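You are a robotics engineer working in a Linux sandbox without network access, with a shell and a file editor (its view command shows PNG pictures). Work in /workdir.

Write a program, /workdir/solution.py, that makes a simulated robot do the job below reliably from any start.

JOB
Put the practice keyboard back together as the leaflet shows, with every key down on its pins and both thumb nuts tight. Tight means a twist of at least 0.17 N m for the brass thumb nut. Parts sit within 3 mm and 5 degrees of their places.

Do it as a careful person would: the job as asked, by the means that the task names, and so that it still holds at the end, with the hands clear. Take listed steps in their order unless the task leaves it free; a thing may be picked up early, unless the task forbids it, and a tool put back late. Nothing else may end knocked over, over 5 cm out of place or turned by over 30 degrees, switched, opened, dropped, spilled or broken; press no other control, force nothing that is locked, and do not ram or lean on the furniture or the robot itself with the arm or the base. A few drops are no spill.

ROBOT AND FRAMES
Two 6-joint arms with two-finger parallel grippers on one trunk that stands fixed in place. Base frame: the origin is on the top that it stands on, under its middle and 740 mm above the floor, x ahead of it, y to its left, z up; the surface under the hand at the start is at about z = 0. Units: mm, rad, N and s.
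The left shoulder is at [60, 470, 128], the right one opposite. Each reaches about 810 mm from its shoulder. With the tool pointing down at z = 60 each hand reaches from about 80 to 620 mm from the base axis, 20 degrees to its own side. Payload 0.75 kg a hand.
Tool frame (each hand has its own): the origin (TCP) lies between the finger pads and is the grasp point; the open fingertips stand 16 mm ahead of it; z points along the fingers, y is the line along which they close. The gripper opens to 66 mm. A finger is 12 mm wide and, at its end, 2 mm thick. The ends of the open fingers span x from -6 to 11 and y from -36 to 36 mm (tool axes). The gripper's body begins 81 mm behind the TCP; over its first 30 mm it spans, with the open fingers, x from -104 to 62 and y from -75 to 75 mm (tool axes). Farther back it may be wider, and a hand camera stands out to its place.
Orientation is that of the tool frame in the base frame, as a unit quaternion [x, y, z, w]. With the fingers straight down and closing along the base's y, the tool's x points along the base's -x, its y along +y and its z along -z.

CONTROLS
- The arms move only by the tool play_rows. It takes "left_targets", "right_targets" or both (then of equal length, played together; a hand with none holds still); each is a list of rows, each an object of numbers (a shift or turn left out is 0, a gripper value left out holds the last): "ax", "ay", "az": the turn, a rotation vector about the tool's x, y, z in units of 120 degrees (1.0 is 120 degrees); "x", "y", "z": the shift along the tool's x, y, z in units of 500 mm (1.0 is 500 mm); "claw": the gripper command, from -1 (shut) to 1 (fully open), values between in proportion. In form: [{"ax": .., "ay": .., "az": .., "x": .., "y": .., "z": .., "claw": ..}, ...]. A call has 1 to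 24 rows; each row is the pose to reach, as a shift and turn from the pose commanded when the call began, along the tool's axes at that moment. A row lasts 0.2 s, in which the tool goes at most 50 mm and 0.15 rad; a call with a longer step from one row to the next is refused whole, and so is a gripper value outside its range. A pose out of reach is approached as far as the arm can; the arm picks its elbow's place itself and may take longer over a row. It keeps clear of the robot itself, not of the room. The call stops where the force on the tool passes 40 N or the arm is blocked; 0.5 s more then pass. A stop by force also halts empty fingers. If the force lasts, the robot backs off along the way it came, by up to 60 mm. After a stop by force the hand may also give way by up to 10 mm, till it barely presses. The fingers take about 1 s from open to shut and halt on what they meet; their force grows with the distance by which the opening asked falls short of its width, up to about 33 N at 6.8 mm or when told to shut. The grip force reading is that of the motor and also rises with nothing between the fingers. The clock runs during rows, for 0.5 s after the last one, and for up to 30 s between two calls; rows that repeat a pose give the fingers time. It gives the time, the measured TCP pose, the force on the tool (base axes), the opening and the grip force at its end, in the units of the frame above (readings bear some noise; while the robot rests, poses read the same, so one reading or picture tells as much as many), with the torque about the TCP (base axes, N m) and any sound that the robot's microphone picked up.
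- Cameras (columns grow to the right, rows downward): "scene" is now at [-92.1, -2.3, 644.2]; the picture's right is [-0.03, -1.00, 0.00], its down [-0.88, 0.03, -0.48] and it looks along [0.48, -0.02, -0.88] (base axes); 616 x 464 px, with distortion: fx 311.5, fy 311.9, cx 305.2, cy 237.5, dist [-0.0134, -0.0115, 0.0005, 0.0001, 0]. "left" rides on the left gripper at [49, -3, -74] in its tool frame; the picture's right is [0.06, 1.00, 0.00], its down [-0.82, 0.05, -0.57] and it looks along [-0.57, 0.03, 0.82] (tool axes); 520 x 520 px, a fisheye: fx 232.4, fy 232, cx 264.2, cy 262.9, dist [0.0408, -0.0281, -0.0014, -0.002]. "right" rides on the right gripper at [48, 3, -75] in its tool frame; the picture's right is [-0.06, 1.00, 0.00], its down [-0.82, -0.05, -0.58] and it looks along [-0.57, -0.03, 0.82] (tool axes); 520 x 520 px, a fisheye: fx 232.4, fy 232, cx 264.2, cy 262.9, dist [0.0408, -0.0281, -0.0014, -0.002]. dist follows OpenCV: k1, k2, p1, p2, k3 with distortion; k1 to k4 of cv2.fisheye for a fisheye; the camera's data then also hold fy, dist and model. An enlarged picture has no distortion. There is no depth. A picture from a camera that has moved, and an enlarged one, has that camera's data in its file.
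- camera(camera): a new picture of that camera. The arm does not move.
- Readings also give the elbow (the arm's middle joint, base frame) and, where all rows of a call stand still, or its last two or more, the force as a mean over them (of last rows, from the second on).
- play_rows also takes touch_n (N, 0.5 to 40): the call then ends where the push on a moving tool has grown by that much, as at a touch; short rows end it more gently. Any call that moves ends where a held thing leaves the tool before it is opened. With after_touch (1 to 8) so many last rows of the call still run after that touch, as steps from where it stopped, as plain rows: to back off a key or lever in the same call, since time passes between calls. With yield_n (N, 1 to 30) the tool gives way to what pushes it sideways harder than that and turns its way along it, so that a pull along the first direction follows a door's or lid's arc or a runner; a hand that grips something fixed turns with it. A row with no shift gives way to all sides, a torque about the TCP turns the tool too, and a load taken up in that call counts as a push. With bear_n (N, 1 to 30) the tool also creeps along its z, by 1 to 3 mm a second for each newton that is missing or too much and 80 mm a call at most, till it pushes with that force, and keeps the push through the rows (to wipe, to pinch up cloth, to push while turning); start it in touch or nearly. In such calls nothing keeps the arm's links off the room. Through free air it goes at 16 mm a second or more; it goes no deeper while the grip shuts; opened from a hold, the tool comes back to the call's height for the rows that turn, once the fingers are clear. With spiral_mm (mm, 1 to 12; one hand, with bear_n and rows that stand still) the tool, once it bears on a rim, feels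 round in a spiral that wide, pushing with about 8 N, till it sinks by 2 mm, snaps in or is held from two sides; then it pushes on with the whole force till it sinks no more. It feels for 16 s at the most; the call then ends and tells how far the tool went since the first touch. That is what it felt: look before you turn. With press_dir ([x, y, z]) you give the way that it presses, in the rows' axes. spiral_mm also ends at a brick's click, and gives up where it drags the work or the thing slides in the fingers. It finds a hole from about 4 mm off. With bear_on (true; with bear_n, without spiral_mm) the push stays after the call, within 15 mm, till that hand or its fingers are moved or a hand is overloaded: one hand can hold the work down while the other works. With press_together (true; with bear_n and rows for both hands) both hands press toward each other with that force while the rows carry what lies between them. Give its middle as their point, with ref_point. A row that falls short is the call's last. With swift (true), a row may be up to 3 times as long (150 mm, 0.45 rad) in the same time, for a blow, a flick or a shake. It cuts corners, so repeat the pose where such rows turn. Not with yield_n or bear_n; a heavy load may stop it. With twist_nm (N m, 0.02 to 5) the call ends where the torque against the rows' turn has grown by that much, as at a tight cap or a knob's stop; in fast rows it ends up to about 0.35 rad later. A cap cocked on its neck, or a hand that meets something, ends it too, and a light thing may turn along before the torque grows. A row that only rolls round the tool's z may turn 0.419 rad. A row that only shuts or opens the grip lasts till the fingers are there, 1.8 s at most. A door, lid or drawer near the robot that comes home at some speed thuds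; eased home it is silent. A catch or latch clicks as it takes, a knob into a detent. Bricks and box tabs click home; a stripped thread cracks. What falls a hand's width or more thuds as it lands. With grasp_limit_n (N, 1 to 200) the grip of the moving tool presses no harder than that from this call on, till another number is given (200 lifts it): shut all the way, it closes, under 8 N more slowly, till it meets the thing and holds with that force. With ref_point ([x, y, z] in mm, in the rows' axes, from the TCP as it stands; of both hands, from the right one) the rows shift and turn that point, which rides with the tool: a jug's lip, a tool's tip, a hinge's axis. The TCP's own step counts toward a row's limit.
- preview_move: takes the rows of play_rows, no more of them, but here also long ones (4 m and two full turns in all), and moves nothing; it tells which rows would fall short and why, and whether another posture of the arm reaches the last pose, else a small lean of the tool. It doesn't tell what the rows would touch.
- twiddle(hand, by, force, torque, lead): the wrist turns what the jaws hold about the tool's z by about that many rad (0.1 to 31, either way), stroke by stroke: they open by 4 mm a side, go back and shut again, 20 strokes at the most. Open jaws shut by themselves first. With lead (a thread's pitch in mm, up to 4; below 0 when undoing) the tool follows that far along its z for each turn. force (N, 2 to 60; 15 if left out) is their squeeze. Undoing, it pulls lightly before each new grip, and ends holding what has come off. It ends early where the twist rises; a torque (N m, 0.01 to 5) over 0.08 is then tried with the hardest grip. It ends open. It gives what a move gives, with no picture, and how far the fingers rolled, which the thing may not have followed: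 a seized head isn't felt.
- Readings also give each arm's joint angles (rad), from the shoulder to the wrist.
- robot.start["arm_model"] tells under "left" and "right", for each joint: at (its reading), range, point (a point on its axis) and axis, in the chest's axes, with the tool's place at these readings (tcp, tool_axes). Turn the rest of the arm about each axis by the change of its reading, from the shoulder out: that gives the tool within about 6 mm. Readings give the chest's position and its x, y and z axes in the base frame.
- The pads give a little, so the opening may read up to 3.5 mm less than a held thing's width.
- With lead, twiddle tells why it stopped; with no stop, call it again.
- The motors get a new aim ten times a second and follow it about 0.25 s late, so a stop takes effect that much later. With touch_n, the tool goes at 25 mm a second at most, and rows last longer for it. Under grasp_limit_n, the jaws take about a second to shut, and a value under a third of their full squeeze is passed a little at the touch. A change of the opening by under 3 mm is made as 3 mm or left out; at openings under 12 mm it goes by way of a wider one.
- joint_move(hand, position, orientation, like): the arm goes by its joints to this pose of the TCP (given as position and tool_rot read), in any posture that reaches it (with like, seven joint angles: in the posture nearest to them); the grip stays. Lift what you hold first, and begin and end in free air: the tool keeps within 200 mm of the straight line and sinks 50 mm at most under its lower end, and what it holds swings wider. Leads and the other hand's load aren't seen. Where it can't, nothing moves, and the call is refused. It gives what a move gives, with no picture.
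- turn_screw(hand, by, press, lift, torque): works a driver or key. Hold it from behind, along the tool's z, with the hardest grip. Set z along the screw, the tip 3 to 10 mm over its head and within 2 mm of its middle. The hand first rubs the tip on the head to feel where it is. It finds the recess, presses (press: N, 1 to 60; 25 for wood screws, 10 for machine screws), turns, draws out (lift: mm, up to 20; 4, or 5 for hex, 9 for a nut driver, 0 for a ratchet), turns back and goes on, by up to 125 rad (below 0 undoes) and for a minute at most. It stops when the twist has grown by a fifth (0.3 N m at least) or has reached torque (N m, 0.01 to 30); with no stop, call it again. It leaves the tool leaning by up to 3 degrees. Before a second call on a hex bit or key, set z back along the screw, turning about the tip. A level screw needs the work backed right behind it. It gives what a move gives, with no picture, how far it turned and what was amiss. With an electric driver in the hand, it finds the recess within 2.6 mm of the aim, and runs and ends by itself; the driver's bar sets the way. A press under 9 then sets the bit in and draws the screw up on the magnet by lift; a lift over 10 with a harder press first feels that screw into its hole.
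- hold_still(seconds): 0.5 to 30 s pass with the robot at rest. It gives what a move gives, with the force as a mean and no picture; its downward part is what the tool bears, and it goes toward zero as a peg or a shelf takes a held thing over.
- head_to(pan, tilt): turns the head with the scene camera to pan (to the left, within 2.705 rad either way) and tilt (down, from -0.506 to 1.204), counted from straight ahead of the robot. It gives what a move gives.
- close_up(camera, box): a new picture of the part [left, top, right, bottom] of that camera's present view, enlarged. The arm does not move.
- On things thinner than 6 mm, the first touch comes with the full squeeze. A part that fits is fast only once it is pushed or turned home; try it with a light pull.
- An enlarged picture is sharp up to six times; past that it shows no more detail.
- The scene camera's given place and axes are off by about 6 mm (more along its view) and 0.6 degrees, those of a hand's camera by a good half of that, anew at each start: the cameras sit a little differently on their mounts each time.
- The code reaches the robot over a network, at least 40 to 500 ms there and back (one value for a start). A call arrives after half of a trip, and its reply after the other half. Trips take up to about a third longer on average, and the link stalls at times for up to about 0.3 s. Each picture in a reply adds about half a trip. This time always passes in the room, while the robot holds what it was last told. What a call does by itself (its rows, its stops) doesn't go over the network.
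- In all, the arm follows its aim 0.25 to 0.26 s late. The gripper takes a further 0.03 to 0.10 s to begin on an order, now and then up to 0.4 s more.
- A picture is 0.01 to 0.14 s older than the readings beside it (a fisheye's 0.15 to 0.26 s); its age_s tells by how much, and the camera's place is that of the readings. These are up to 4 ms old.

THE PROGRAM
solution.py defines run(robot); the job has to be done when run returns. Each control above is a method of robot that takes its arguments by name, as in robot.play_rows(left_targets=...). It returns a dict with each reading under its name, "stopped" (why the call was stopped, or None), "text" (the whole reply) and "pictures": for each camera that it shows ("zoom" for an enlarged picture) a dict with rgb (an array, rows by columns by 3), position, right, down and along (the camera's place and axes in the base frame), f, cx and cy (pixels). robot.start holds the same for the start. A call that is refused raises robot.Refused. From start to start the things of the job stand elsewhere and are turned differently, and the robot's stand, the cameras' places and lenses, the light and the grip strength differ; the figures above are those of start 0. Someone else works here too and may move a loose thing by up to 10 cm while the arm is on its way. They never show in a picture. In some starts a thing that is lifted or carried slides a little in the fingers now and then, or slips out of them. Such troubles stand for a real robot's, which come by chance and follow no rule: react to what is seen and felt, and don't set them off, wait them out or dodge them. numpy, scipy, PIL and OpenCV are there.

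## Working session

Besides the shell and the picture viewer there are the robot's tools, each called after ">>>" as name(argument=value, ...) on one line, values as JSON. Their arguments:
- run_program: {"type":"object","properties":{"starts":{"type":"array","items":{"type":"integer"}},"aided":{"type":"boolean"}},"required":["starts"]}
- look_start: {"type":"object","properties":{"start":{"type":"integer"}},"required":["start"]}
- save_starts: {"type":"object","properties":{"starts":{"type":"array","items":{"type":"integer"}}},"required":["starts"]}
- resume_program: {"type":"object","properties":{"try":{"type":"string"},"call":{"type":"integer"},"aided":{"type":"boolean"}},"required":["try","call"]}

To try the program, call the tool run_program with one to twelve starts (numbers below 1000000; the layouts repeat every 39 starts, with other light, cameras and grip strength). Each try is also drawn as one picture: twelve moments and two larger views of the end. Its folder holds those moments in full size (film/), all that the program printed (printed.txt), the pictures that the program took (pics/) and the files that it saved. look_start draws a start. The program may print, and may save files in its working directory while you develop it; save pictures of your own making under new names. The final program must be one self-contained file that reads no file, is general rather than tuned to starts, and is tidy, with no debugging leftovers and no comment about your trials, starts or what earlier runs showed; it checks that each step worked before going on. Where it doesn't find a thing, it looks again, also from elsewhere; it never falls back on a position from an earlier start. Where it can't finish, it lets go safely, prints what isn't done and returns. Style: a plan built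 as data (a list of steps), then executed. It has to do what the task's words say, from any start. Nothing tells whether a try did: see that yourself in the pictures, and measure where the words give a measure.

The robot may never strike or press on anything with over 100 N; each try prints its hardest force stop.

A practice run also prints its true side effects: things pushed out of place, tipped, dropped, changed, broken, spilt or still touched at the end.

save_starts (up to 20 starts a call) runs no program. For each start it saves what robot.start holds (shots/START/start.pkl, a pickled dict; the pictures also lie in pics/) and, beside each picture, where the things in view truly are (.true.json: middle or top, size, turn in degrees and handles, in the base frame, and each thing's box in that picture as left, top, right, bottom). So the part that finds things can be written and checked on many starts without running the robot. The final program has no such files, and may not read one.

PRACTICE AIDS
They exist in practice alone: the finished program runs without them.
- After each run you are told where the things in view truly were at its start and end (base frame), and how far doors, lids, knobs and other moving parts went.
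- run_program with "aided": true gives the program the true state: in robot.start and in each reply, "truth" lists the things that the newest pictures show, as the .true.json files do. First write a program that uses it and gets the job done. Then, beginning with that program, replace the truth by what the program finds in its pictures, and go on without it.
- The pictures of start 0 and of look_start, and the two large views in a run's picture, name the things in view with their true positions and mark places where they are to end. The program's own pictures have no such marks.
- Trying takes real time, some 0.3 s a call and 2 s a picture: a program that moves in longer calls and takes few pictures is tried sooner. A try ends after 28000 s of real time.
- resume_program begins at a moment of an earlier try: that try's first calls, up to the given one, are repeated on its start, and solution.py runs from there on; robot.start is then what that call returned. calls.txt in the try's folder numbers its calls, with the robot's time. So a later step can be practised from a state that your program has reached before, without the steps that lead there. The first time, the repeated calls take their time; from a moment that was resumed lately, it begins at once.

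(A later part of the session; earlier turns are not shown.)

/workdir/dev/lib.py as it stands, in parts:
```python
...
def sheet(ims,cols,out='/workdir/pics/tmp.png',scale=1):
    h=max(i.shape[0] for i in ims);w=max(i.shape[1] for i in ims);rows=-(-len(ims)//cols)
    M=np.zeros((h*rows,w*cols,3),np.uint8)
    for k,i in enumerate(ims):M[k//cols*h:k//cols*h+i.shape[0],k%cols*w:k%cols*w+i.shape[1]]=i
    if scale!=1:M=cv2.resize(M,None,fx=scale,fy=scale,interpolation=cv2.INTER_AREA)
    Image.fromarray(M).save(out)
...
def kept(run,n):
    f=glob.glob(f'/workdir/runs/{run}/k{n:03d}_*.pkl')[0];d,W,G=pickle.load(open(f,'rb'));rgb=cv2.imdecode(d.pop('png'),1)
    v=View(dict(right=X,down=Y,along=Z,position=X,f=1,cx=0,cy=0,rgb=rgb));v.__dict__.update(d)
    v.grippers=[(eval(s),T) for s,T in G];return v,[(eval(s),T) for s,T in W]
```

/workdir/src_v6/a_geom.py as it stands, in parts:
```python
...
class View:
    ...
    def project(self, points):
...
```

>>> run_program(starts=[166,186,208,211,226,224,214,210], aided=true)

```text
start 166: the program ran to its end; ended at 1969 s after 1058 calls; force stops 0; side effects: none; picture: runs/035_start166/film.png
truly, at the start (base frame, mm): red-dot piano key middle [431.0, 242.0, 22.0], turned 180.0 degrees; orange-dot piano key middle [485.0, -282.0, 22.0], turned 0.0 degrees; yellow-dot piano key middle [327.0, -282.0, 22.0], turned 0.0 degrees; green-dot piano key middle [480.0, 242.0, 22.0], turned 180.0 degrees; teal-dot piano key middle [336.0, 242.0, 22.0], turned 180.0 degrees; blue-dot piano key middle [379.0, -282.0, 22.0], turned 0.0 degrees; purple-dot piano key middle [392.0, 242.0, 22.0], turned 180.0 degrees; pink-dot piano key middle [433.0, -282.0, 22.0], turned 0.0 degrees; black piano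 key middle [290.0, 217.0, 24.0], turned 180.0 degrees; black piano key middle [247.0, 217.0, 24.0], turned 180.0 degrees; black piano key middle [122.0, 199.0, 21.0], turned -54.0 degrees; black piano key middle [282.0, -257.0, 24.0], turned 0.0 degrees; black piano key middle [237.0, -257.0, 24.0], turned 0.0 degrees; cheek block middle [523.0, 439.0, 11.0], turned 47.0 degrees; cheek block middle [425.0, -428.0, 25.0], turned -90.0 degrees; front slat middle [102.0, -11.0, 13.0], turned -101.0 degrees
truly, at the end (base frame, mm): red-dot piano key middle [384.0, 61.0, 54.0], turned -90.0 degrees; orange-dot piano key middle [384.0, 38.0, 54.0], turned -90.0 degrees; yellow-dot piano key middle [385.0, 14.0, 54.0], turned -90.0 degrees; green-dot piano key middle [385.0, -10.0, 54.0], turned -90.0 degrees; teal-dot piano key middle [385.0, -33.0, 54.0], turned -90.0 degrees; blue-dot piano key middle [384.0, -57.0, 54.0], turned -90.0 degrees; purple-dot piano key middle [385.0, -80.0, 54.0], turned -91.0 degrees; pink-dot piano key middle [384.0, -104.0, 54.0], turned -91.0 degrees; black piano key middle [409.0, 24.0, 56.0], turned -90.0 degrees; black piano key middle [410.0, 52.0, 56.0], turned -90.0 degrees; black piano key middle [409.0, -71.0, 56.0], turned -90.0 degrees; black piano key middle [409.0, -18.0, 56.0], turned -90.0 degrees; black piano key middle [409.0, -45.0, 56.0], turned -91.0 degrees; cheek block middle [334.0, -128.0, 45.0], turned -90.0 degrees; cheek block middle [335.0, 86.0, 45.0], turned 90.0 degrees; front slat middle [266.0, -19.0, 41.0], turned 90.0 degrees
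seating the right thumb nut: no thumb nut was found that can be brought to its place
The keyboard is together and both thumb nuts are tight.

start 186: the program ran to its end; ended at 1814 s after 1061 calls; force stops 0; side effects: none; picture: runs/035_start186/film.png
truly, at the start (base frame, mm): red-dot piano key middle [431.0, 292.0, 22.0], turned 180.0 degrees; orange-dot piano key middle [485.0, -232.0, 22.0], turned 0.0 degrees; yellow-dot piano key middle [327.0, -232.0, 22.0], turned 0.0 degrees; green-dot piano key middle [480.0, 292.0, 22.0], turned 180.0 degrees; teal-dot piano key middle [336.0, 292.0, 22.0], turned 180.0 degrees; blue-dot piano key middle [379.0, -232.0, 22.0], turned 0.0 degrees; purple-dot piano key middle [392.0, 292.0, 22.0], turned 180.0 degrees; pink-dot piano key middle [433.0, -232.0, 22.0], turned 0.0 degrees; black piano key middle [290.0, 267.0, 24.0], turned 180.0 degrees; black piano key middle [247.0, 267.0, 24.0], turned 180.0 degrees; black piano key middle [140.0, 257.0, 21.0], turned -149.0 degrees; black piano key middle [282.0, -207.0, 24.0], turned 0.0 degrees; black piano key middle [237.0, -207.0, 24.0], turned 0.0 degrees; cheek block middle [517.0, 440.0, 25.0], turned -85.0 degrees; cheek block middle [425.0, -378.0, 25.0], turned -90.0 degrees; front slat middle [185.0, 30.0, 21.0], turned -90.0 degrees
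truly, at the end (base frame, mm): red-dot piano key middle [387.0, 111.0, 54.0], turned -90.0 degrees; orange-dot piano key middle [384.0, 87.0, 54.0], turned -90.0 degrees; yellow-dot piano key middle [385.0, 64.0, 54.0], turned -90.0 degrees; green-dot piano key middle [386.0, 41.0, 54.0], turned -90.0 degrees; teal-dot piano key middle [386.0, 17.0, 54.0], turned -90.0 degrees; blue-dot piano key middle [385.0, -6.0, 54.0], turned -90.0 degrees; purple-dot piano key middle [385.0, -30.0, 54.0], turned -91.0 degrees; pink-dot piano key middle [385.0, -54.0, 54.0], turned -91.0 degrees; black piano key middle [410.0, 101.0, 56.0], turned -90.0 degrees; black piano key middle [410.0, 73.0, 56.0], turned -90.0 degrees; black piano key middle [411.0, -22.0, 56.0], turned -90.0 degrees; black piano key middle [410.0, 6.0, 56.0], turned -90.0 degrees; black piano key middle [410.0, 31.0, 56.0], turned -90.0 degrees; cheek block middle [336.0, 136.0, 45.0], turned 90.0 degrees; cheek block middle [336.0, -78.0, 45.0], turned -91.0 degrees; front slat middle [267.0, 30.0, 41.0], turned -90.0 degrees
The keyboard is together and both thumb nuts are tight.

start 208: the program ran to its end; ended at 2236 s after 1091 calls; force stops 0; side effects: none; picture: runs/035_start208/film.png
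truly, at the start (base frame, mm): red-dot piano key middle [431.0, 242.0, 22.0], turned 180.0 degrees; orange-dot piano key middle [485.0, -282.0, 22.0], turned 0.0 degrees; yellow-dot piano key middle [327.0, -282.0, 22.0], turned 0.0 degrees; green-dot piano key middle [480.0, 242.0, 22.0], turned 180.0 degrees; teal-dot piano key middle [336.0, 242.0, 22.0], turned 180.0 degrees; blue-dot piano key middle [379.0, -282.0, 22.0], turned 0.0 degrees; purple-dot piano key middle [392.0, 242.0, 22.0], turned 180.0 degrees; pink-dot piano key middle [433.0, -282.0, 22.0], turned 0.0 degrees; black piano key middle [290.0, 217.0, 24.0], turned 180.0 degrees; black piano key middle [247.0, 217.0, 24.0], turned 180.0 degrees; black piano key middle [119.0, 225.0, 16.0], turned -166.0 degrees; black piano key middle [282.0, -257.0, 24.0], turned 0.0 degrees; black piano key middle [174.0, -249.0, 24.0], turned 32.0 degrees; cheek block middle [425.0, 388.0, 25.0], turned -90.0 degrees; cheek block middle [472.0, -434.0, 25.0], turned 98.0 degrees; front slat middle [185.0, -20.0, 21.0], turned -90.0 degrees
truly, at the end (base frame, mm): red-dot piano key middle [384.0, 62.0, 54.0], turned -90.0 degrees; orange-dot piano key middle [384.0, 38.0, 54.0], turned -90.0 degrees; yellow-dot piano key middle [384.0, 15.0, 54.0], turned -90.0 degrees; green-dot piano key middle [385.0, -8.0, 54.0], turned -90.0 degrees; teal-dot piano key middle [385.0, -31.0, 54.0], turned -90.0 degrees; blue-dot piano key middle [384.0, -56.0, 54.0], turned -91.0 degrees; purple-dot piano key middle [383.0, -79.0, 54.0], turned -90.0 degrees; pink-dot piano key middle [382.0, -102.0, 54.0], turned -90.0 degrees; black piano key middle [409.0, 25.0, 56.0], turned -90.0 degrees; black piano key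 middle [410.0, 52.0, 56.0], turned -91.0 degrees; black piano key middle [408.0, -71.0, 56.0], turned -91.0 degrees; black piano key middle [409.0, -17.0, 56.0], turned -90.0 degrees; black piano key middle [410.0, -44.0, 56.0], turned -90.0 degrees; cheek block middle [334.0, 87.0, 45.0], turned 90.0 degrees; cheek block middle [333.0, -127.0, 45.0], turned 90.0 degrees; front slat middle [265.0, -19.0, 41.0], turned 90.0 degrees
seating the white key C: the left arm was stopped: stopped in row 5 (left hand): the held thing left the tool; the commanded pose is now the measured one
seating the black key F sharp: the right arm was stopped: stopped in row 8 (right hand): the held thing left the tool; the commanded pose is now the measured one
The keyboard is together and both thumb nuts are tight.

start 211: the program ran to its end; ended at 1831 s after 932 calls; force stops 0; side effects: none; picture: runs/035_start211/film.png
truly, at the start (base frame, mm): red-dot piano key middle [431.0, 242.0, 22.0], turned 180.0 degrees; orange-dot piano key middle [485.0, -282.0, 22.0], turned 0.0 degrees; yellow-dot piano key middle [327.0, -282.0, 22.0], turned 0.0 degrees; green-dot piano key middle [480.0, 242.0, 22.0], turned 180.0 degrees; teal-dot piano key middle [336.0, 242.0, 22.0], turned 180.0 degrees; blue-dot piano key middle [379.0, -282.0, 22.0], turned 0.0 degrees; purple-dot piano key middle [392.0, 242.0, 22.0], turned 180.0 degrees; pink-dot piano key middle [433.0, -282.0, 22.0], turned 0.0 degrees; black piano key middle [290.0, 217.0, 24.0], turned 180.0 degrees; black piano key middle [247.0, 217.0, 24.0], turned 180.0 degrees; black piano key middle [143.0, 181.0, 22.0], turned -69.0 degrees; black piano key middle [282.0, -257.0, 24.0], turned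 0.0 degrees; black piano key middle [180.0, -269.0, 24.0], turned 20.0 degrees; cheek block middle [425.0, 388.0, 25.0], turned -90.0 degrees; cheek block middle [501.0, -466.0, 24.0], turned 160.0 degrees; front slat middle [103.0, -33.0, 13.0], turned -100.0 degrees
truly, at the end (base frame, mm): red-dot piano key middle [385.0, 63.0, 54.0], turned -89.0 degrees; orange-dot piano key middle [385.0, 38.0, 54.0], turned -90.0 degrees; yellow-dot piano key middle [385.0, 15.0, 54.0], turned -90.0 degrees; green-dot piano key middle [386.0, -8.0, 54.0], turned -90.0 degrees; teal-dot piano key middle [386.0, -32.0, 54.0], turned -90.0 degrees; blue-dot piano key middle [385.0, -55.0, 54.0], turned -90.0 degrees; purple-dot piano key middle [385.0, -79.0, 54.0], turned -90.0 degrees; pink-dot piano key middle [385.0, -102.0, 54.0], turned -90.0 degrees; black piano key middle [411.0, -70.0, 56.0], turned -90.0 degrees; black piano key middle [410.0, 53.0, 56.0], turned -90.0 degrees; black piano key middle [410.0, 24.0, 56.0], turned -90.0 degrees; black piano key middle [410.0, -17.0, 56.0], turned -90.0 degrees; black piano key middle [410.0, -44.0, 56.0], turned -90.0 degrees; cheek block middle [336.0, 87.0, 45.0], turned 90.0 degrees; cheek block middle [336.0, -128.0, 45.0], turned 90.0 degrees; front slat middle [267.0, -21.0, 41.0], turned -90.0 degrees
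seating the white key G: the left arm was stopped: stopped in row 5 (left hand): the held thing left the tool; the commanded pose is now the measured one
seating the black key F sharp: the right arm was stopped: stopped in row 7 (right hand): the held thing left the tool; the commanded pose is now the measured one
seating the left thumb nut: the left arm was stopped: stopped in row 7 (left hand): the held thing left the tool; the commanded pose is now the measured one
seating the left thumb nut: the left arm was stopped: stopped in row 11 (left hand): the held thing left the tool; the commanded pose is now the measured one
seating the left thumb nut: no thumb nut was found that can be brought to its place
seating the left thumb nut: no thumb nut was found that can be brought to its place
seating the left thumb nut: no thumb nut was found that can be brought to its place
seating the left thumb nut: no thumb nut was found that can be brought to its place
seating the left thumb nut: no thumb nut was found that can be brought to its place
seating the left thumb nut: no thumb nut was found that can be brought to its place
Not done: seating the left thumb nut; seating the right thumb nut; tightening the left thumb nut; tightening the right thumb nut

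start 226: the program ran to its end; ended at 1859 s after 1066 calls; force stops 0; side effects: none; picture: runs/035_start226/film.png
truly, at the start (base frame, mm): red-dot piano key middle [431.0, 242.0, 22.0], turned 180.0 degrees; orange-dot piano key middle [485.0, -282.0, 22.0], turned 0.0 degrees; yellow-dot piano key middle [327.0, -282.0, 22.0], turned 0.0 degrees; green-dot piano key middle [480.0, 242.0, 22.0], turned 180.0 degrees; teal-dot piano key middle [336.0, 242.0, 22.0], turned 180.0 degrees; blue-dot piano key middle [379.0, -282.0, 22.0], turned 0.0 degrees; purple-dot piano key middle [392.0, 242.0, 22.0], turned 180.0 degrees; pink-dot piano key middle [433.0, -282.0, 22.0], turned 0.0 degrees; black piano key middle [290.0, 217.0, 24.0], turned 180.0 degrees; black piano key middle [247.0, 217.0, 24.0], turned 180.0 degrees; black piano key middle [140.0, 203.0, 21.0], turned -49.0 degrees; black piano key middle [282.0, -257.0, 24.0], turned 0.0 degrees; black piano key middle [237.0, -257.0, 24.0], turned 0.0 degrees; cheek block middle [478.0, 425.0, 24.0], turned -52.0 degrees; cheek block middle [425.0, -428.0, 25.0], turned -90.0 degrees; front slat middle [185.0, -20.0, 21.0], turned -90.0 degrees
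truly, at the end (base frame, mm): red-dot piano key middle [385.0, 63.0, 54.0], turned -90.0 degrees; orange-dot piano key middle [385.0, 39.0, 54.0], turned -90.0 degrees; yellow-dot piano key middle [385.0, 15.0, 54.0], turned -90.0 degrees; green-dot piano key middle [386.0, -8.0, 54.0], turned -90.0 degrees; teal-dot piano key middle [385.0, -32.0, 54.0], turned -90.0 degrees; blue-dot piano key middle [384.0, -56.0, 54.0], turned -90.0 degrees; purple-dot piano key middle [384.0, -79.0, 54.0], turned -91.0 degrees; pink-dot piano key middle [384.0, -102.0, 54.0], turned -91.0 degrees; black piano key middle [409.0, 25.0, 56.0], turned -90.0 degrees; black piano key middle [409.0, 53.0, 56.0], turned -90.0 degrees; black piano key middle [408.0, -70.0, 56.0], turned -90.0 degrees; black piano key middle [409.0, -17.0, 56.0], turned -90.0 degrees; black piano key middle [409.0, -43.0, 56.0], turned -90.0 degrees; cheek block middle [336.0, 88.0, 45.0], turned 90.0 degrees; cheek block middle [334.0, -127.0, 45.0], turned 90.0 degrees; front slat middle [266.0, -20.0, 41.0], turned 90.0 degrees
seating the front slat: the front slat didn't find its guides
The keyboard is together and both thumb nuts are tight.

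start 224: the program ran to its end; ended at 3262 s after 1597 calls; force stops 0; side effects: none; picture: runs/035_start224/film.png
truly, at the start (base frame, mm): red-dot piano key middle [431.0, 242.0, 22.0], turned 180.0 degrees; orange-dot piano key middle [485.0, -282.0, 22.0], turned 0.0 degrees; yellow-dot piano key middle [327.0, -282.0, 22.0], turned 0.0 degrees; green-dot piano key middle [480.0, 242.0, 22.0], turned 180.0 degrees; teal-dot piano key middle [336.0, 242.0, 22.0], turned 180.0 degrees; blue-dot piano key middle [379.0, -282.0, 22.0], turned 0.0 degrees; purple-dot piano key middle [392.0, 242.0, 22.0], turned 180.0 degrees; pink-dot piano key middle [433.0, -282.0, 22.0], turned 0.0 degrees; black piano key middle [290.0, 217.0, 24.0], turned 180.0 degrees; black piano key middle [247.0, 217.0, 24.0], turned 180.0 degrees; black piano key middle [63.0, 169.0, 16.0], turned -170.0 degrees; black piano key middle [282.0, -257.0, 24.0], turned 0.0 degrees; black piano key middle [237.0, -257.0, 24.0], turned 0.0 degrees; cheek block middle [511.0, 428.0, 23.0], turned 114.0 degrees; cheek block middle [399.0, -435.0, 25.0], turned 101.0 degrees; front slat middle [96.0, -93.0, 13.0], turned 99.0 degrees
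truly, at the end (base frame, mm): red-dot piano key middle [386.0, 63.0, 54.0], turned -90.0 degrees; orange-dot piano key middle [386.0, 39.0, 54.0], turned -90.0 degrees; yellow-dot piano key middle [386.0, 16.0, 54.0], turned -90.0 degrees; green-dot piano key middle [386.0, -8.0, 54.0], turned -91.0 degrees; teal-dot piano key middle [386.0, -32.0, 54.0], turned -90.0 degrees; blue-dot piano key middle [386.0, -56.0, 54.0], turned -91.0 degrees; purple-dot piano key middle [386.0, -79.0, 54.0], turned -90.0 degrees; pink-dot piano key middle [386.0, -102.0, 54.0], turned -90.0 degrees; black piano key middle [409.0, 53.0, 56.0], turned -90.0 degrees; black piano key middle [410.0, 25.0, 56.0], turned -90.0 degrees; black piano key middle [410.0, -70.0, 56.0], turned -90.0 degrees; black piano key middle [410.0, -16.0, 56.0], turned -90.0 degrees; black piano key middle [410.0, -43.0, 56.0], turned -90.0 degrees; cheek block middle [335.0, 88.0, 45.0], turned -90.0 degrees; cheek block middle [335.0, -128.0, 45.0], turned 90.0 degrees; front slat middle [267.0, -19.0, 41.0], turned 90.0 degrees
seating the black key A sharp: the right arm was stopped: stopped in row 6 (right hand): the held thing left the tool; the commanded pose is now the measured one
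seating the black key A sharp: the black key is not seen in the other hand
seating the black key A sharp: the right arm was stopped: stopped in row 6 (right hand): the held thing left the tool; the commanded pose is now the measured one
seating the front slat: the front slat didn't find its guides
the front slat seems to sit 4 mm off, and is out of reach there
seating the red rail: the fingers missed the red rail
seating the red rail: the fingers missed the red rail
seating the red rail: the fingers missed the red rail
seating the red rail: the fingers missed the red rail
seating the red rail: the fingers missed the red rail
seating the red rail: the fingers missed the red rail
The keyboard is together and both thumb nuts are tight.

start 214: the program ran to its end; ended at 2371 s after 1229 calls; force stops 0; side effects: none; picture: runs/035_start214/film.png
truly, at the start (base frame, mm): red-dot piano key middle [431.0, 242.0, 22.0], turned 180.0 degrees; orange-dot piano key middle [485.0, -282.0, 22.0], turned 0.0 degrees; yellow-dot piano key middle [327.0, -282.0, 22.0], turned 0.0 degrees; green-dot piano key middle [480.0, 242.0, 22.0], turned 180.0 degrees; teal-dot piano key middle [336.0, 242.0, 22.0], turned -180.0 degrees; blue-dot piano key middle [379.0, -282.0, 22.0], turned 0.0 degrees; purple-dot piano key middle [392.0, 242.0, 22.0], turned -180.0 degrees; pink-dot piano key middle [433.0, -282.0, 22.0], turned 0.0 degrees; black piano key middle [290.0, 217.0, 24.0], turned -180.0 degrees; black piano key middle [247.0, 217.0, 24.0], turned 180.0 degrees; black piano key middle [132.0, 224.0, 21.0], turned 44.0 degrees; black piano key middle [282.0, -257.0, 24.0], turned 0.0 degrees; black piano key middle [237.0, -257.0, 24.0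], turned 0.0 degrees; cheek block middle [465.0, 398.0, 25.0], turned 82.0 degrees; cheek block middle [548.0, -405.0, 11.0], turned 171.0 degrees; front slat middle [185.0, -20.0, 21.0], turned -90.0 degrees
truly, at the end (base frame, mm): red-dot piano key middle [384.0, 62.0, 54.0], turned -90.0 degrees; orange-dot piano key middle [384.0, 38.0, 54.0], turned -90.0 degrees; yellow-dot piano key middle [384.0, 15.0, 54.0], turned -90.0 degrees; green-dot piano key middle [386.0, -9.0, 54.0], turned -90.0 degrees; teal-dot piano key middle [386.0, -32.0, 54.0], turned -90.0 degrees; blue-dot piano key middle [384.0, -56.0, 54.0], turned -90.0 degrees; purple-dot piano key middle [385.0, -79.0, 54.0], turned -90.0 degrees; pink-dot piano key middle [385.0, -102.0, 54.0], turned -90.0 degrees; black piano key middle [410.0, 52.0, 56.0], turned -90.0 degrees; black piano key middle [410.0, 24.0, 56.0], turned -90.0 degrees; black piano key middle [409.0, -71.0, 56.0], turned -90.0 degrees; black piano key middle [410.0, -44.0, 56.0], turned -90.0 degrees; black piano key middle [410.0, -17.0, 56.0], turned -90.0 degrees; cheek block middle [335.0, 87.0, 45.0], turned -90.0 degrees; cheek block middle [335.0, -128.0, 45.0], turned -90.0 degrees; front slat middle [266.0, -20.0, 41.0], turned 90.0 degrees
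seating the right cheek: no cheek was found that can be brought to its place
seating the right cheek: no cheek was found that can be brought to its place
seating the right cheek: no cheek was found that can be brought to its place
seating the right cheek: no cheek was found that can be brought to its place
seating the right cheek: no cheek was found that can be brought to its place
seating the right cheek: no cheek was found that can be brought to its place
The keyboard is together and both thumb nuts are tight.

start 210: the program ran to its end; ended at 1801 s after 1046 calls; force stops 0; side effects: none; picture: runs/035_start210/film.png
truly, at the start (base frame, mm): red-dot piano key middle [431.0, 242.0, 22.0], turned 180.0 degrees; orange-dot piano key middle [485.0, -282.0, 22.0], turned 0.0 degrees; yellow-dot piano key middle [327.0, -282.0, 22.0], turned 0.0 degrees; green-dot piano key middle [480.0, 242.0, 22.0], turned 180.0 degrees; teal-dot piano key middle [336.0, 242.0, 22.0], turned 180.0 degrees; blue-dot piano key middle [379.0, -282.0, 22.0], turned 0.0 degrees; purple-dot piano key middle [392.0, 242.0, 22.0], turned 180.0 degrees; pink-dot piano key middle [433.0, -282.0, 22.0], turned 0.0 degrees; black piano key middle [290.0, 217.0, 24.0], turned 180.0 degrees; black piano key middle [247.0, 217.0, 24.0], turned 180.0 degrees; black piano key middle [154.0, 220.0, 22.0], turned 30.0 degrees; black piano key middle [282.0, -257.0, 24.0], turned 0.0 degrees; black piano key middle [237.0, -257.0, 24.0], turned 0.0 degrees; cheek block middle [425.0, 388.0, 25.0], turned -90.0 degrees; cheek block middle [425.0, -428.0, 25.0], turned -90.0 degrees; front slat middle [136.0, -99.0, 18.0], turned -70.0 degrees
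truly, at the end (base frame, mm): red-dot piano key middle [386.0, 62.0, 54.0], turned -90.0 degrees; orange-dot piano key middle [386.0, 38.0, 54.0], turned -90.0 degrees; yellow-dot piano key middle [385.0, 15.0, 54.0], turned -90.0 degrees; green-dot piano key middle [386.0, -8.0, 54.0], turned -90.0 degrees; teal-dot piano key middle [387.0, -32.0, 54.0], turned -90.0 degrees; blue-dot piano key middle [384.0, -56.0, 54.0], turned -90.0 degrees; purple-dot piano key middle [384.0, -79.0, 54.0], turned -90.0 degrees; pink-dot piano key middle [385.0, -102.0, 54.0], turned -90.0 degrees; black piano key middle [411.0, 53.0, 56.0], turned -90.0 degrees; black piano key middle [410.0, 25.0, 56.0], turned -90.0 degrees; black piano key middle [411.0, -71.0, 56.0], turned -90.0 degrees; black piano key middle [410.0, -44.0, 56.0], turned -90.0 degrees; black piano key middle [410.0, -17.0, 56.0], turned -90.0 degrees; cheek block middle [336.0, 87.0, 45.0], turned 90.0 degrees; cheek block middle [335.0, -127.0, 45.0], turned -90.0 degrees; front slat middle [267.0, -20.0, 41.0], turned -90.0 degrees
The keyboard is together and both thumb nuts are tight.
```

```bash
cd /workdir; cat lg; cat tr; awk '/== seating the left thumb nut/{f=1} f' runs/035_start211/log.txt | grep -v "glide\|follow" | cut -c1-170 | sed -n 1,120p
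```

```text
#!/bin/bash
# lg run [grep -v pattern]: compact log
cut -c1-${W:-170} /workdir/runs/$1/log.txt | grep -v "${2:-glide\|travel\|  frame \|grip }" | sed 's/^ *//;s/  */ /g' | awk '/^[0-9]+ \[k[0-9]+\]/{printf " %s",$2;next}{printf "\n%s",$0}'; echo
#!/bin/bash
# tr run from to : compact log between two times, without recover's sights
awk -v a=$2 -v b=$3 '$1+0>=a && $1+0<=b' /workdir/runs/$1/log.txt | cut -c1-${W:-150} | grep -v "${4:-glide\|  frame }" | sed 's/^ *//;s/  */ /g' | awk '/^[0-9]+ \[k[0-9]+\]/{if(!skip)printf " %s",$2;next}{t=($2=="sight"&&last=="sight")?t+1:0;last=$2;skip=(t>2&&$(NF-7)+0>0.5); if(!skip)printf "\n%s",$0}'; echo
1960 == seating the left thumb nut t 1403.1 call 789
1960 route left thumb nut 0.0 [('left', array([0., 0., 5.]), array([ 0.,  0., -1.]), 0)]
1960   travel right [ 280. -470.  280.] via 2 margin 4.8 q [-0.01 -0.45  1.83  0.08  1.75  0.06]
1964   travel left [258. 356.  94.] via 2 margin 7.0 q [ 0.49 -0.28  2.34 -0.05  1.12  1.27]
1966   grip left 58.0 57.8 0.1 None
1967   sight thumb nut 0.64 [ 1.15  1.54 -0.67  0.03 -0.07  0.  ]
1967     [k237]
1968   grip left 41.0 40.8 0.0 None
1971   sight thumb nut 0.69 [ 0.11  0.08 -0.86  0.   -0.06  0.  ]
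1971     [k238]
1976   grip left 0 22.7 33.2 None
1980 STOP left stopped in row 7 (left hand): the held thing left the tool; the commanded pose is now the measured one [-1.0, 0.4, 0.2] 0.0
1980 TROUBLE seating the left thumb nut Trouble('the left arm was stopped: stopped in row 7 (left hand): the held thing left the tool; the commanded pose is now the measu
1980   grip left 0 0.0 19.7 None
1980   travel left [280. 470. 280.] via 2 margin 7.0 q [-0.   -0.4   1.8  -0.05  1.77 -0.01]
1988   frame 0.66 0.68 386 [-0.57  0.07  0.52 -0.15 -0.18 -0.11]
1988   sight thumb nut 0.58 [-0.03 -0.03 -0.02  0.03  0.03 -0.  ]
1988     [k239]
1991 found thumb nut 0.57 [256. 354.  16.] [-0.01 -0.    1.  ]
1991     [k240]
1991 == seating the left thumb nut t 1433.1 call 812
1991 route left thumb nut 0.0 [('left', array([0., 0., 5.]), array([ 0.,  0., -1.]), 0)]
1991   travel left [259. 354.  95.] via 2 margin 7.0 q [ 0.49 -0.28  2.34 -0.05  1.12  0.75]
1996   grip left 58.0 58.1 0.1 None
1997   sight thumb nut 0.60 [ 1.25  1.34 -0.39 -0.08 -0.09  0.  ]
1997     [k241]
2001   reconsider thumb nut 0.47 0.50 [ 0. -0.  1.]
2004   grip left 41.0 41.0 0.2 None
2008   sight thumb nut 0.67 [ 0.3   0.38 -0.79  0.01 -0.05  0.  ]
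2008     [k242]
2015   grip left 0 22.4 32.7 None
2019 STOP left stopped in row 11 (left hand): the held thing left the tool; the commanded pose is now the measured one [-0.9, 0.3, 1.0] 0.0
2019 TROUBLE seating the left thumb nut Trouble('the left arm was stopped: stopped in row 11 (left hand): the held thing left the tool; the commanded pose is now the meas
2020   grip left 0 0.0 19.2 None
2020   travel left [280. 470. 280.] via 2 margin 7.0 q [-0.   -0.4   1.8  -0.05  1.77 -0.01]
2027   frame 0.68 0.68 385 [-0.08  0.21  0.03  0.   -0.06 -0.09]
2027   sight thumb nut 0.59 [ 0.   -0.02 -0.02  0.03  0.04  0.  ]
2027     [k243]
2068 found thumb nut 0.47 [274. 382.  15.] [-0. -0. -1.]
2068     [k244]
2068 == seating the left thumb nut t 1467.9 call 834
2068 route left thumb nut inf []
2068 TROUBLE seating the left thumb nut Trouble('no thumb nut was found that can be brought to its place') 
2090   frame 0.69 0.69 385 [-0.09  0.14  0.01  0.03 -0.06 -0.1 ]
2132 found thumb nut 0.47 [274. 382.  15.] [-0. -0. -1.]
2162 found thumb nut 0.47 [ 309. -435.   15.] [-0. -0.  1.]
2162     [k245]
2162 == seating the left thumb nut t 1467.9 call 842
2162 route left thumb nut inf []
2162   make room thumb nut right [ 308. -437.   39.] [16, -16]
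2162   travel right [ 308. -437.   84.] via 2 margin 7.0 q [ 0.12 -0.23  2.32  0.09  1.04  2.28]
2185   sight thumb nut 0.58 [-1.33  0.26 -0.6   0.04  0.   -0.  ]
2185     [k246]
2187   grip right 0 0.0 23.1 None
2218   grip right 66.0 65.9 0.0 None
2218 TROUBLE seating the left thumb nut Trouble('no thumb nut was found that can be brought to its place') 
2218   travel right [ 280. -470.  280.] via 2 margin 7.0 q [-0.01 -0.45  1.83  0.08  1.75  0.06]
2228   frame 0.69 0.69 383 [-0.15  0.2  -0.01 -0.04  0.03 -0.08]
2259 found thumb nut 0.47 [274. 382.  15.] [-0. -0. -1.]
2286 found thumb nut 0.35 [ 313. -438.   18.] [ 0.02 -0.51  0.86]
2286     [k247]
2286 == seating the left thumb nut t 1563.5 call 862
2287 route left thumb nut 2.6 [('right', array([0., 3., 7.]), array([ 0. ,  0.7, -0.7]), 0)]
2287   travel right [ 324. -460.   92.] via 2 margin 7.0 q [-0.16 -0.09  2.18  0.35  1.23  0.84]
2306   grip right 58.0 58.1 0.0 None
2307   sight thumb nut 0.31 [-1.2  -0.48 -0.02 -0.01 -0.03  0.04]
2307     [k248]
2307   travel right [ 357. -433.  160.] via 2 margin 7.0 q [ 0.11 -0.17  1.99  0.08  1.31  0.  ]
2310   grip right 66.0 65.9 0.0 None
2343 found thumb nut 0.40 [ 312. -437.   16.] [ 0.  0. -1.]
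2343     [k249]
2344 route left thumb nut inf []
2344 TROUBLE seating the left thumb nut Trouble('no thumb nut was found that can be brought to its place') 
2344   travel right [ 280. -470.  280.] via 2 margin 7.0 q [-0.01 -0.45  1.83  0.08  1.75  0.06]
2366   frame 0.66 0.69 385 [-0.11  0.21  0.11 -0.03 -0.05 -0.08]
2399 found thumb nut 0.47 [274. 382.  15.] [-0. -0. -1.]
2425 found thumb nut 0.35 [ 313. -438.   18.] [ 0.02 -0.51  0.86]
2425     [k250]
2425 == seating the left thumb nut t 1637.0 call 877
2425 route left thumb nut 4.6 [('right', array([0., 3., 7.]), array([ 0. ,  0.7, -0.7]), 0)]
2425   travel right [ 321. -456.   94.] via 2 margin 7.0 q [-0.15 -0.1   2.18  0.35  1.23 -2.29]
2445   grip right 58.0 58.1 0.1 None
2446   sight thumb nut 0.32 [ 0.61 -0.32 -0.19  0.01  0.03 -0.05]
2446     [k251]
2446   travel right [ 359. -433.  160.] via 2 margin 7.0 q [ 0.11 -0.17  1.98  0.08  1.31  0.  ]
2450   grip right 66.0 65.9 0.0 None
2477 found thumb nut 0.37 [ 312. -437.   16.] [ 0.  0. -1.]
2477     [k252]
2477 route left thumb nut inf []
2477 TROUBLE seating the left thumb nut Trouble('no thumb nut was found that can be brought to its place') 
2477   travel right [ 280. -470.  280.] via 2 margin 7.0 q [-0.01 -0.45  1.83  0.08  1.75  0.06]
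2497   frame 0.68 0.69 383 [-0.17  0.09  0.09  0.    0.01 -0.11]
2526 found thumb nut 0.47 [274. 382.  15.] [-0. -0. -1.]
2553 found thumb nut 0.33 [ 313. -438.   17.] [0. 0. 1.]
2553     [k253]
2553 == seating the left thumb nut t 1710.9 call 892
2553 route left thumb nut inf []
2553   make room thumb nut right [ 314. -435.   41.] [16, -16]
2553   travel right [ 314. -435.   86.] via 2 margin 7.0 q [ 0.12 -0.21  2.29  0.09  1.05 -0.85]
2576   sight thumb nut 0.36 [-2.05 -1.28 -0.17  0.03 -0.03 -0.  ]
2576     [k254]
2577   grip right 0 0.0 23.7 None
2599   grip right 66.0 65.9 0.2 None
2599 TROUBLE seating the left thumb nut Trouble('no thumb nut was found that can be brought to its place') 
2599   travel right [ 280. -470.  280.] via 2 margin 7.0 q [-0.01 -0.45  1.83  0.08  1.75  0.06]
2608   frame 0.68 0.68 385 [ 0.03  0.14 -0.01 -0.03 -0.04 -0.12]
2640 found thumb nut 0.47 [274. 382.  15.] [-0. -0. -1.]
2666 found thumb nut 0.48 [ 334. -447.   15.] [-0.01  0.    1.  ]
2666     [k255]
2666 == seating the left thumb nut t 1769.5 call 912
2667 route left thumb nut inf []
2667   make room thumb nut right [ 335. -449.   39.] [16, -16]
2667   travel right [ 335. -449.   84.] via 2 margin 7.0 q [ 0.06 -0.15  2.24  0.09  1.04  1.18]
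2689   sight thumb nut 0.51 [-1.27 -0.3  -0.64  0.02 -0.13 -0.  ]
2689     [k256]
2691   grip right 0 0.0 26.0 None
2723   grip right 66.0 65.6 0.1 None
2723 TROUBLE seating the left thumb nut Trouble('no thumb nut was found that can be brought to its place') 
2723   travel right [ 280. -470.  280.] via 2 margin 7.0 q [-0.01 -0.45  1.83  0.08  1.75  0.06]
2731   frame 0.67 0.67 387 [ 0.01  0.18  0.13  0.03 -0.07 -0.11]
```

```bash
cd /workdir; cat show.py; python - <<'P'
exec(open('dev/lib.py').read())
ims=[]
for n,p in ((240,(256,354,16)),(244,(274,382,15)),(245,(309,-435,15)),(247,(313,-438,15))):
    v,W=kept('035_start211',n); uv=v.project(np.array([p]))[0]; 
    u,w=int(uv[0]),int(uv[1]); c=v.rgb[max(w-40,0):w+40,max(u-50,0):u+50]; ims.append(cv2.resize(c,None,fx=4,fy=4,interpolation=cv2.INTER_CUBIC)); print(n,uv,v.size)
for n in (241,246,249,252):
    v,W=kept('035_start211',n); ims.append(cv2.resize(v.rgb[100:420,60:460],None,fx=1,fy=1))
sheet(ims,4)
P
```

```text
exec(open('/workdir/dev/lib.py').read())
# show.py run cols scale n1 n2 ... [box=l,t,r,b] [raw]
args=[a for a in sys.argv[4:] if a.isdigit()];box=next((eval(a[4:]) for a in sys.argv if a.startswith('box=')),None);ims=[]
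for n in map(int,args):
    v,W=kept(sys.argv[1],n);W=W+[g for g in v.grippers if g[0].owner is not None];v.grippers=[g for g in v.grippers if g[0].owner is None]
    ims.append(overlay(v,W,[] if 'raw' in sys.argv else None,float(sys.argv[3]),1.2,box=box))
sheet(ims,int(sys.argv[2]))
240 [512.4  408.11] [1925  882]
244 [484.75 389.26] [1925  882]
245 [1476.04  347.25] [1925  882]
247 [1478.11  343.14] [1925  882]
```

View /workdir/pics/tmp.png

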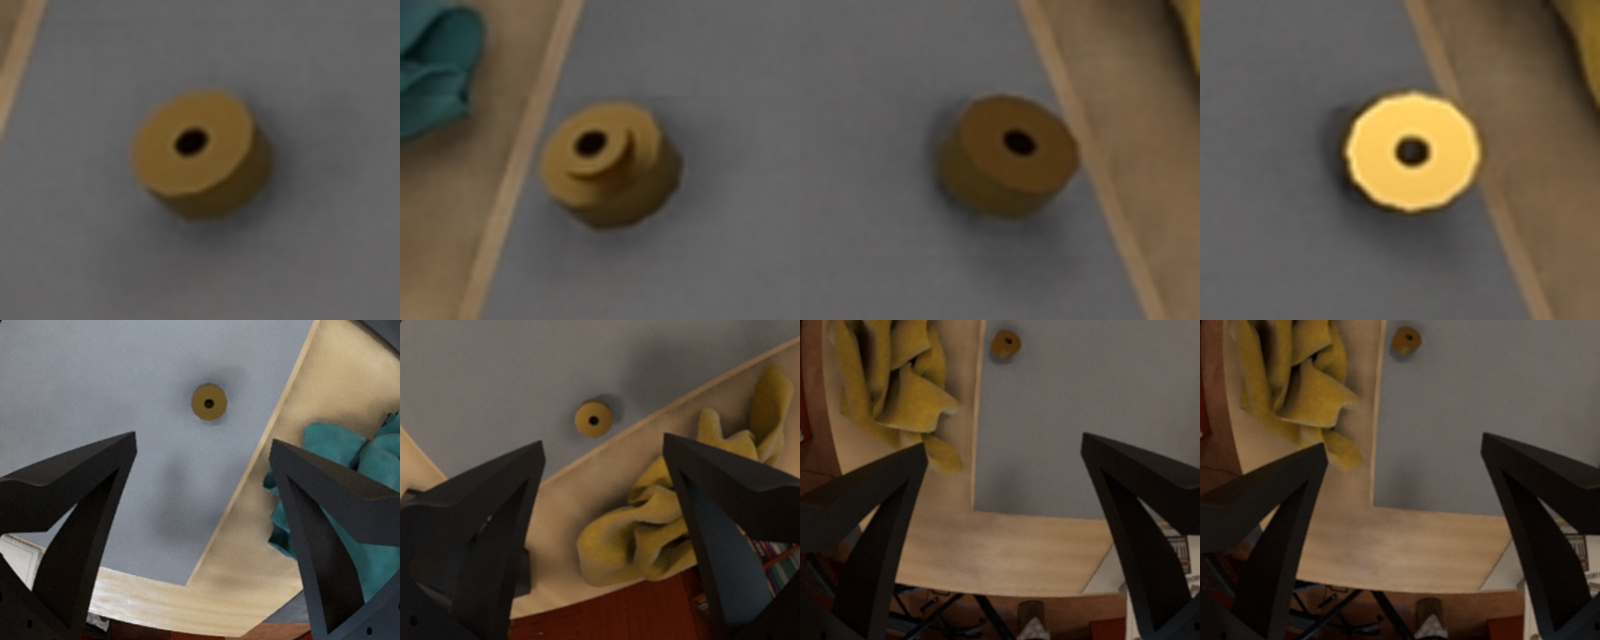

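```bash
cd /workdir; cat src/f_find.py
```

```text
# ------------------------------------------------------------ finding parts

WORK_AREA = ((-20, 660), (-620, 620))
TONES = np.array([[1 / 3, 1, 0], [1 / 3, -1, 1], [1 / 3, 0, -1]])
ANY_FACE = [turn(X, angle) for angle in (0, 90, -90, 180)]
SURE = 0.55

# A way in which a part may lie: how it is turned about its length, whether on top of other parts, and how likely that is.
Lie = namedtuple('Lie', 'rest on_top odds')
UPRIGHT = [Lie(np.eye(3), False, 1.0)]
FLAT = UPRIGHT + [Lie(face, False, 0.9) for face in ANY_FACE[1:]]
FALLEN = (FLAT + [Lie(face, True, 0.85) for face in ANY_FACE]
          + [Lie(turn(X, angle) @ face, False, 0.8) for face in ANY_FACE for angle in (28, -28)])


def mosaic(pictures, f=900.0):
    """One view from several enlarged pictures of a camera at rest."""
    tiles = [View(picture) for picture in pictures]
    span = np.vstack([(np.array([0 * t.size, t.size]) - 0.5 - t.c) / t.f for t in tiles])
    c, size = -span.min(0) * f, (np.ptp(span, axis=0) * f).astype(int)
    rgb = np.zeros((size[1], size[0], 3), np.uint8)
    for t in tiles:
        cv2.warpAffine(t.rgb, np.c_[np.diag(f / t.f), c - t.c * f / t.f], tuple(size), rgb, cv2.INTER_LINEAR,
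                       cv2.BORDER_TRANSPARENT)
    return View(dict(pictures[0], rgb=rgb, f=f, cx=c[0], cy=c[1]))


def likeness(tones, wanted, slack=1.0):
    """From 0 to 1: how well brightness and hue, as TONES gives them, match."""
    miss = np.square(tones - wanted)
    hue = 0.07 + 0.1 * np.hypot(wanted[..., 1], wanted[..., 2])
    return np.exp(-0.5 * (miss[..., 0] / 0.09 + (miss[..., 1] + miss[..., 2]) / hue ** 2) / slack ** 2)


def paint_tones(names, light=1.0):
    return (np.log(np.array([PAINT[name] for name in names]) * np.reshape(light, (-1, 1)) + 14) @ TONES).astype(np.float32)


def ground_under(points, world):
    """Height of the highest body, or of the table, at each point's place."""
    eye = np.r_[points[:, :2].mean(0), 1e6]
    rays = unit(points * [1, 1, 0] - eye)
    depth = np.min([np.full(len(points), np.inf)] + [shape.hit(apply(inv(T), eye), rays @ T[:3, :3])[0] for shape, T in world], 0)
    return np.where(np.isfinite(depth), eye[2] + depth * rays[:, 2], 0)


def resting(kind, T, supports):
    """The pose in which a part comes to rest when it is let down from T onto these bodies."""
    for _ in range(2):
        points, weight = apply(T, kind.skin), apply(T, kind.shape.middle * [0, 0, 1])
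        arms = np.c_[np.ones(len(points)), points[:, :2] - weight[:2]]
        need = ground_under(points, supports) - points[:, 2]
        low = need > need.max() - 40
        lift, along_x, along_y = linprog([1, 0, 0], -arms[low], -need[low], bounds=[(None, None), (-0.3, 0.3), (-0.3, 0.3)]).x
        T = nudged(T, np.array([0, 0, lift, along_y, -along_x, 0]), weight)
    return T


class Finder:
    """Searches one view for parts, among what the known world doesn't explain."""

    def __init__(self, view, world):
        self.view, self.world, self.eye = view, list(world), view.T[:3, 3]
        self.mat = [body for body in world if body[0] is MAT]
        self.cell = max(1, int(view.f[0] / 400))
        self.pixels = np.stack(np.meshgrid(*(np.arange(0, n, self.cell) for n in view.size)), -1)
        self.tones = (view.log[::self.cell, ::self.cell] @ TONES).astype(np.float32)
        self.depth, self.expected = np.zeros(self.pixels.shape[:2]), np.zeros_like(self.tones)
        body = self._expect(np.s_[:, :])
        self.behind_hands = cv2.dilate((body >= len(world)).astype(np.uint8), np.ones((33, 33))) > 0
        self.plain = np.zeros(body.shape, np.float32)
        if self.mat:
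            width = int(45 * view.f[0] / self.cell / self.eye[2]) * 2 + 1
            around = cv2.medianBlur(np.ascontiguousarray(view.rgb[::self.cell, ::self.cell]), min(width, 151))
            self.plain = likeness(self.tones, (np.log(around + 14.0) @ TONES).astype(np.float32), 0.8)
        on_mat = np.isin(body, [i for i, (shape, _) in enumerate(world) if shape is MAT])
        if on_mat.sum() > 500:
            self.tones -= np.median(self.tones[on_mat], 0) - paint_tones(['mat'])
        else:
            middle = np.all(np.abs(view.on_level(self.pixels, 0)[..., :2] - [310, 0]) < [200, 400], -1)
            self.tones -= np.median(self.tones[middle], 0) - paint_tones(['mat', 'mat', 'table']).mean(0)
        self.taken = (body >= 0) & ~on_mat
        self._explain()

    def _expect(self, window):
        size = self.depth[window].shape
        rays = np.array_split(self.view.rays(self.pixels[window].reshape(-1, 2)), size[0] * size[1] // 20000 + 1)
        depth, body, _, colour = map(np.concatenate, zip(*(trace(self.world + self.view.grippers, self.eye, part) for part in rays)))
        self.depth[window], self.expected[window] = depth.reshape(size), (colour @ TONES).reshape(*size, 3)
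        return body.reshape(size)

    def _explain(self):
        taken = cv2.dilate(self.taken.astype(np.uint8), np.ones((3, 3))) > 0
        self.familiar = np.maximum(likeness(self.tones, self.expected, 2.0), taken)
        self.explained = np.maximum(self.plain, np.where(taken, 0.3 + 0.7 * likeness(self.tones, self.expected, 2.0),
                                                         likeness(self.tones, self.expected, 0.8)))

    def learn(self, shape, T):
        """Adds a body to what is known."""
        self.world.append((shape, T))
        cells = np.maximum(self.view.project(apply(T, shape.corners)) // self.cell, 0).astype(int)
        window = np.s_[max(cells[:, 1].min() - 4, 0):cells[:, 1].max() + 5, max(cells[:, 0].min() - 4, 0):cells[:, 0].max() + 5]
        if self.depth[window].size:
            self.taken[window] |= self._expect(window) == len(self.world) - 1
            self._explain()

    def _cells(self, points):
        pixels = self.view.project(points)
        cells = np.clip(np.rint(pixels / self.cell).astype(int), 0, np.array(self.depth.shape[::-1]) - 1)
        cells = cells[..., 1], cells[..., 0]
        return cells, self.view.shows(pixels) & ~self.behind_hands[cells]

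    def _odds(self, spots, near):
        """How likely a part is to lie at these spots: on the mat, or near the place where it was last."""
        odds = np.ones(len(spots))
        for shape, T in self.mat:
            odds /= 1 + (np.maximum(np.abs(apply(inv(T), spots)) - shape.bounds[1], 0)[:, :2].max(1) / 150) ** 2
        if near is None:
            return odds
        return np.maximum(0.5 * odds, 1 / (1 + (np.linalg.norm((spots - near)[:, :2], axis=1) / 150) ** 2))

    def _evidence(self, points, normals, paints):
        """For patches of some guesses: their likeness, how much they speak for a new part, and whether they are in view."""
        cells, shown = self._cells(points)
        sight = self.eye - points
        distance = np.linalg.norm(sight, axis=-1)
        shown &= (np.sum(sight * normals, -1) > 0.2 * distance) & (self.depth[cells] > distance - 8)
        up = normals[..., 2] > 0.7
        wanted = np.where(up[..., None], paint_tones(paints), paint_tones(paints, SIDE_SHADE))
        like, old = likeness(self.tones[cells], wanted, np.where(up & (paints != 'brass'), 1.15, 1.9)), self.explained[cells]
        return like, (0.1 + 0.9 * like) * (1 - old) - old * (1 - like), shown

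    def guesses(self, kind, rest, supports, count, near):
        """The likeliest poses for a part of this kind that lies with one of its faces on the supports."""
        points, normals, paints = kind.patches
        outward = RANDOM.permutation(np.flatnonzero(normals @ rest[2] > -0.7))[:300]
        points = (points - kind.shape.middle) @ rest.T
        height = kind.shape.middle @ rest[2] - (kind.shape.corners @ rest[2]).min()
        pitch = 8 if kind is KEY_FRAME else 3
        grid = np.stack(np.meshgrid(*(np.arange(lo, hi, pitch) for lo, hi in WORK_AREA), 0.0), -1)
        spots = grid.reshape(-1, 3)
        spots[:, 2] = cv2.dilate(ground_under(spots, supports).reshape(grid.shape[:2]), np.ones((5, 5))).ravel() + height
        odd = np.max([likeness(self.tones, tone, 1.9) for light in (1, SIDE_SHADE) for tone in paint_tones(kind.paints, light)], 0)
        odd = cv2.morphologyEx((odd * (1 - self.explained) > 0.35).astype(np.uint8), cv2.MORPH_OPEN, np.ones((2, 2)))
        cells, shown = self._cells(spots)
        spots = spots[shown & (cv2.dilate(odd, np.ones((11, 11)))[cells] > 0)].astype(np.float32)
        odds = self._odds(spots, near)
        turns = np.array([turn(Z, a) for a in np.arange(0, 360, kind.turn_step)], np.float32)
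        spot, which = (a.ravel() for a in np.indices((len(spots), len(turns))))
        for used, kept in ((12, 60000), (40, 6000), (300, 6000)):
            chosen = outward[:used]
            offsets, facing = (np.einsum('tij,nj->tni', turns, a) for a in (points[chosen], normals[chosen] @ rest.T))
            merit = np.zeros(len(spot))
            for part in np.array_split(np.arange(len(spot)), len(spot) * used // 200000 + 1):
                _, news, shown = self._evidence(spots[spot[part], None] + offsets[which[part]], facing[which[part]], paints[chosen])
                merit[part] = odds[spot[part]] * np.sum(news * shown, 1) / (shown.sum(1) + 0.1 * len(chosen))
            best = np.argsort(-merit)[:kept]
            spot, which, merit = spot[best], which[best], merit[best]
        found = []
        while len(spot) and len(found) < count and merit[0] > 0.03:
            R = turns[which[0]].astype(float) @ rest
            found.append(pose(spots[spot[0]] - R @ kind.shape.middle, R))
            close = np.linalg.norm(spots[spot] - spots[spot[0]], axis=1) < 14
            close &= turns[which, :, 0] @ turns[which[0], :, 0] > (-2 if kind.round and abs(rest[2, 2]) > 0.5 else 0.9)
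            spot, which, merit = spot[~close], which[~close], merit[~close]
        return found

    def settle(self, kind, T, supports):
        """Lets a guess down onto the supports along its line of sight; gives the pose and how far off that may be."""
        if kind is KEY_FRAME:
            return T, spread((6, 6, 5), (0.6, 0.6, 3))
        if np.abs(T[2, :3]).max() < 0.99:
            return T, spread(3, (5, 5, 2.5))
        middle, T = apply(T, kind.shape.middle), resting(kind, T, supports)
        rise = apply(T, kind.shape.middle)[2] - middle[2]
        T = resting(kind, shifted(T, (self.eye - middle) * [1, 1, 0] * rise / (self.eye - middle)[2]), supports)
        return T, spread((3, 3, 2), (2, 2, 12 if kind.round else 2.5))

    def judge(self, kind, T, doubt):
        """Fits a guess to the edges; gives the pose and a merit that counts edges, colours and surroundings."""
        result = fit([self.view], [(kind.shape, T)], self.world, doubt, apply(T, kind.shape.middle), searches=2, limit=400)
        T = result.motion @ T
        points, normals, paints = kind.patches
        like, news, shown = self._evidence(apply(T, points), normals @ T[:3, :3].T, paints)
        if result.count < 12 or shown.sum() < 0.12 * len(shown) or not self._dot_agrees(kind, T):
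            return T, 0.0
        self.debug = (result.score, result.count, like[shown].mean(), news[shown].mean(), self._stands_out(kind, T))  # dbg
        return T, result.score * np.sqrt(like[shown].mean() * self._stands_out(kind, T)) * np.clip(news[shown].mean() / 0.1, 0, 1)

    def _stands_out(self, kind, T):
        """How much of the picture just around a part shows the table, the mat or known bodies."""
        if not self.mat:
            return 1.0
        outline = np.zeros(self.depth.shape, np.uint8)
        cv2.fillConvexPoly(outline, cv2.convexHull(np.rint(self.view.project(apply(T, kind.skin)) / self.cell).astype(np.int32)), 1)
        ring = cv2.dilate(outline, np.ones((13, 13))) > cv2.dilate(outline, np.ones((5, 5)))
        return self.familiar[ring].mean() if ring.any() else 0.0

    def _dot_agrees(self, kind, T):
        dots = [solid for solid in kind.shape.solids if solid.top in DOTS]
        if not dots or unit(self.eye - T[:3, 3]) @ T[:3, 2] < 0.3:
            return True
        ring = dots[0].corners.mean((0, 1, 2)) + [r * turn(Z, a)[0] for r in (3, 5, 6.5) for a in range(0, 360, 20)]
        hue = unit(self.tones[self._cells(apply(T, ring))[0]].mean(0)[1:] - paint_tones(['ivory'])[0, 1:])
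        agreement = unit(paint_tones(DOTS)[:, 1:] - paint_tones(['ivory'])[0, 1:]) @ hue
        return agreement[DOTS.index(dots[0].top)] > agreement.max() - 0.03

    def find(self, kind, lies, tries, near=None):
        """The likeliest pose of one more part of this kind that lies in one of these ways, and its merit."""
        best, solid = (None, 0.0), [body for body in self.world if body[0].owner is not None]
        for lie in lies:
            supports = solid if lie.on_top else self.mat
            for guess in self.guesses(kind, lie.rest, supports, tries, near):
                T, merit = self.judge(kind, *self.settle(kind, guess, supports))
                best = max(best, (T, merit * lie.odds), key=itemgetter(1))
                if best[1] > SURE:
                    return best
        return best
```

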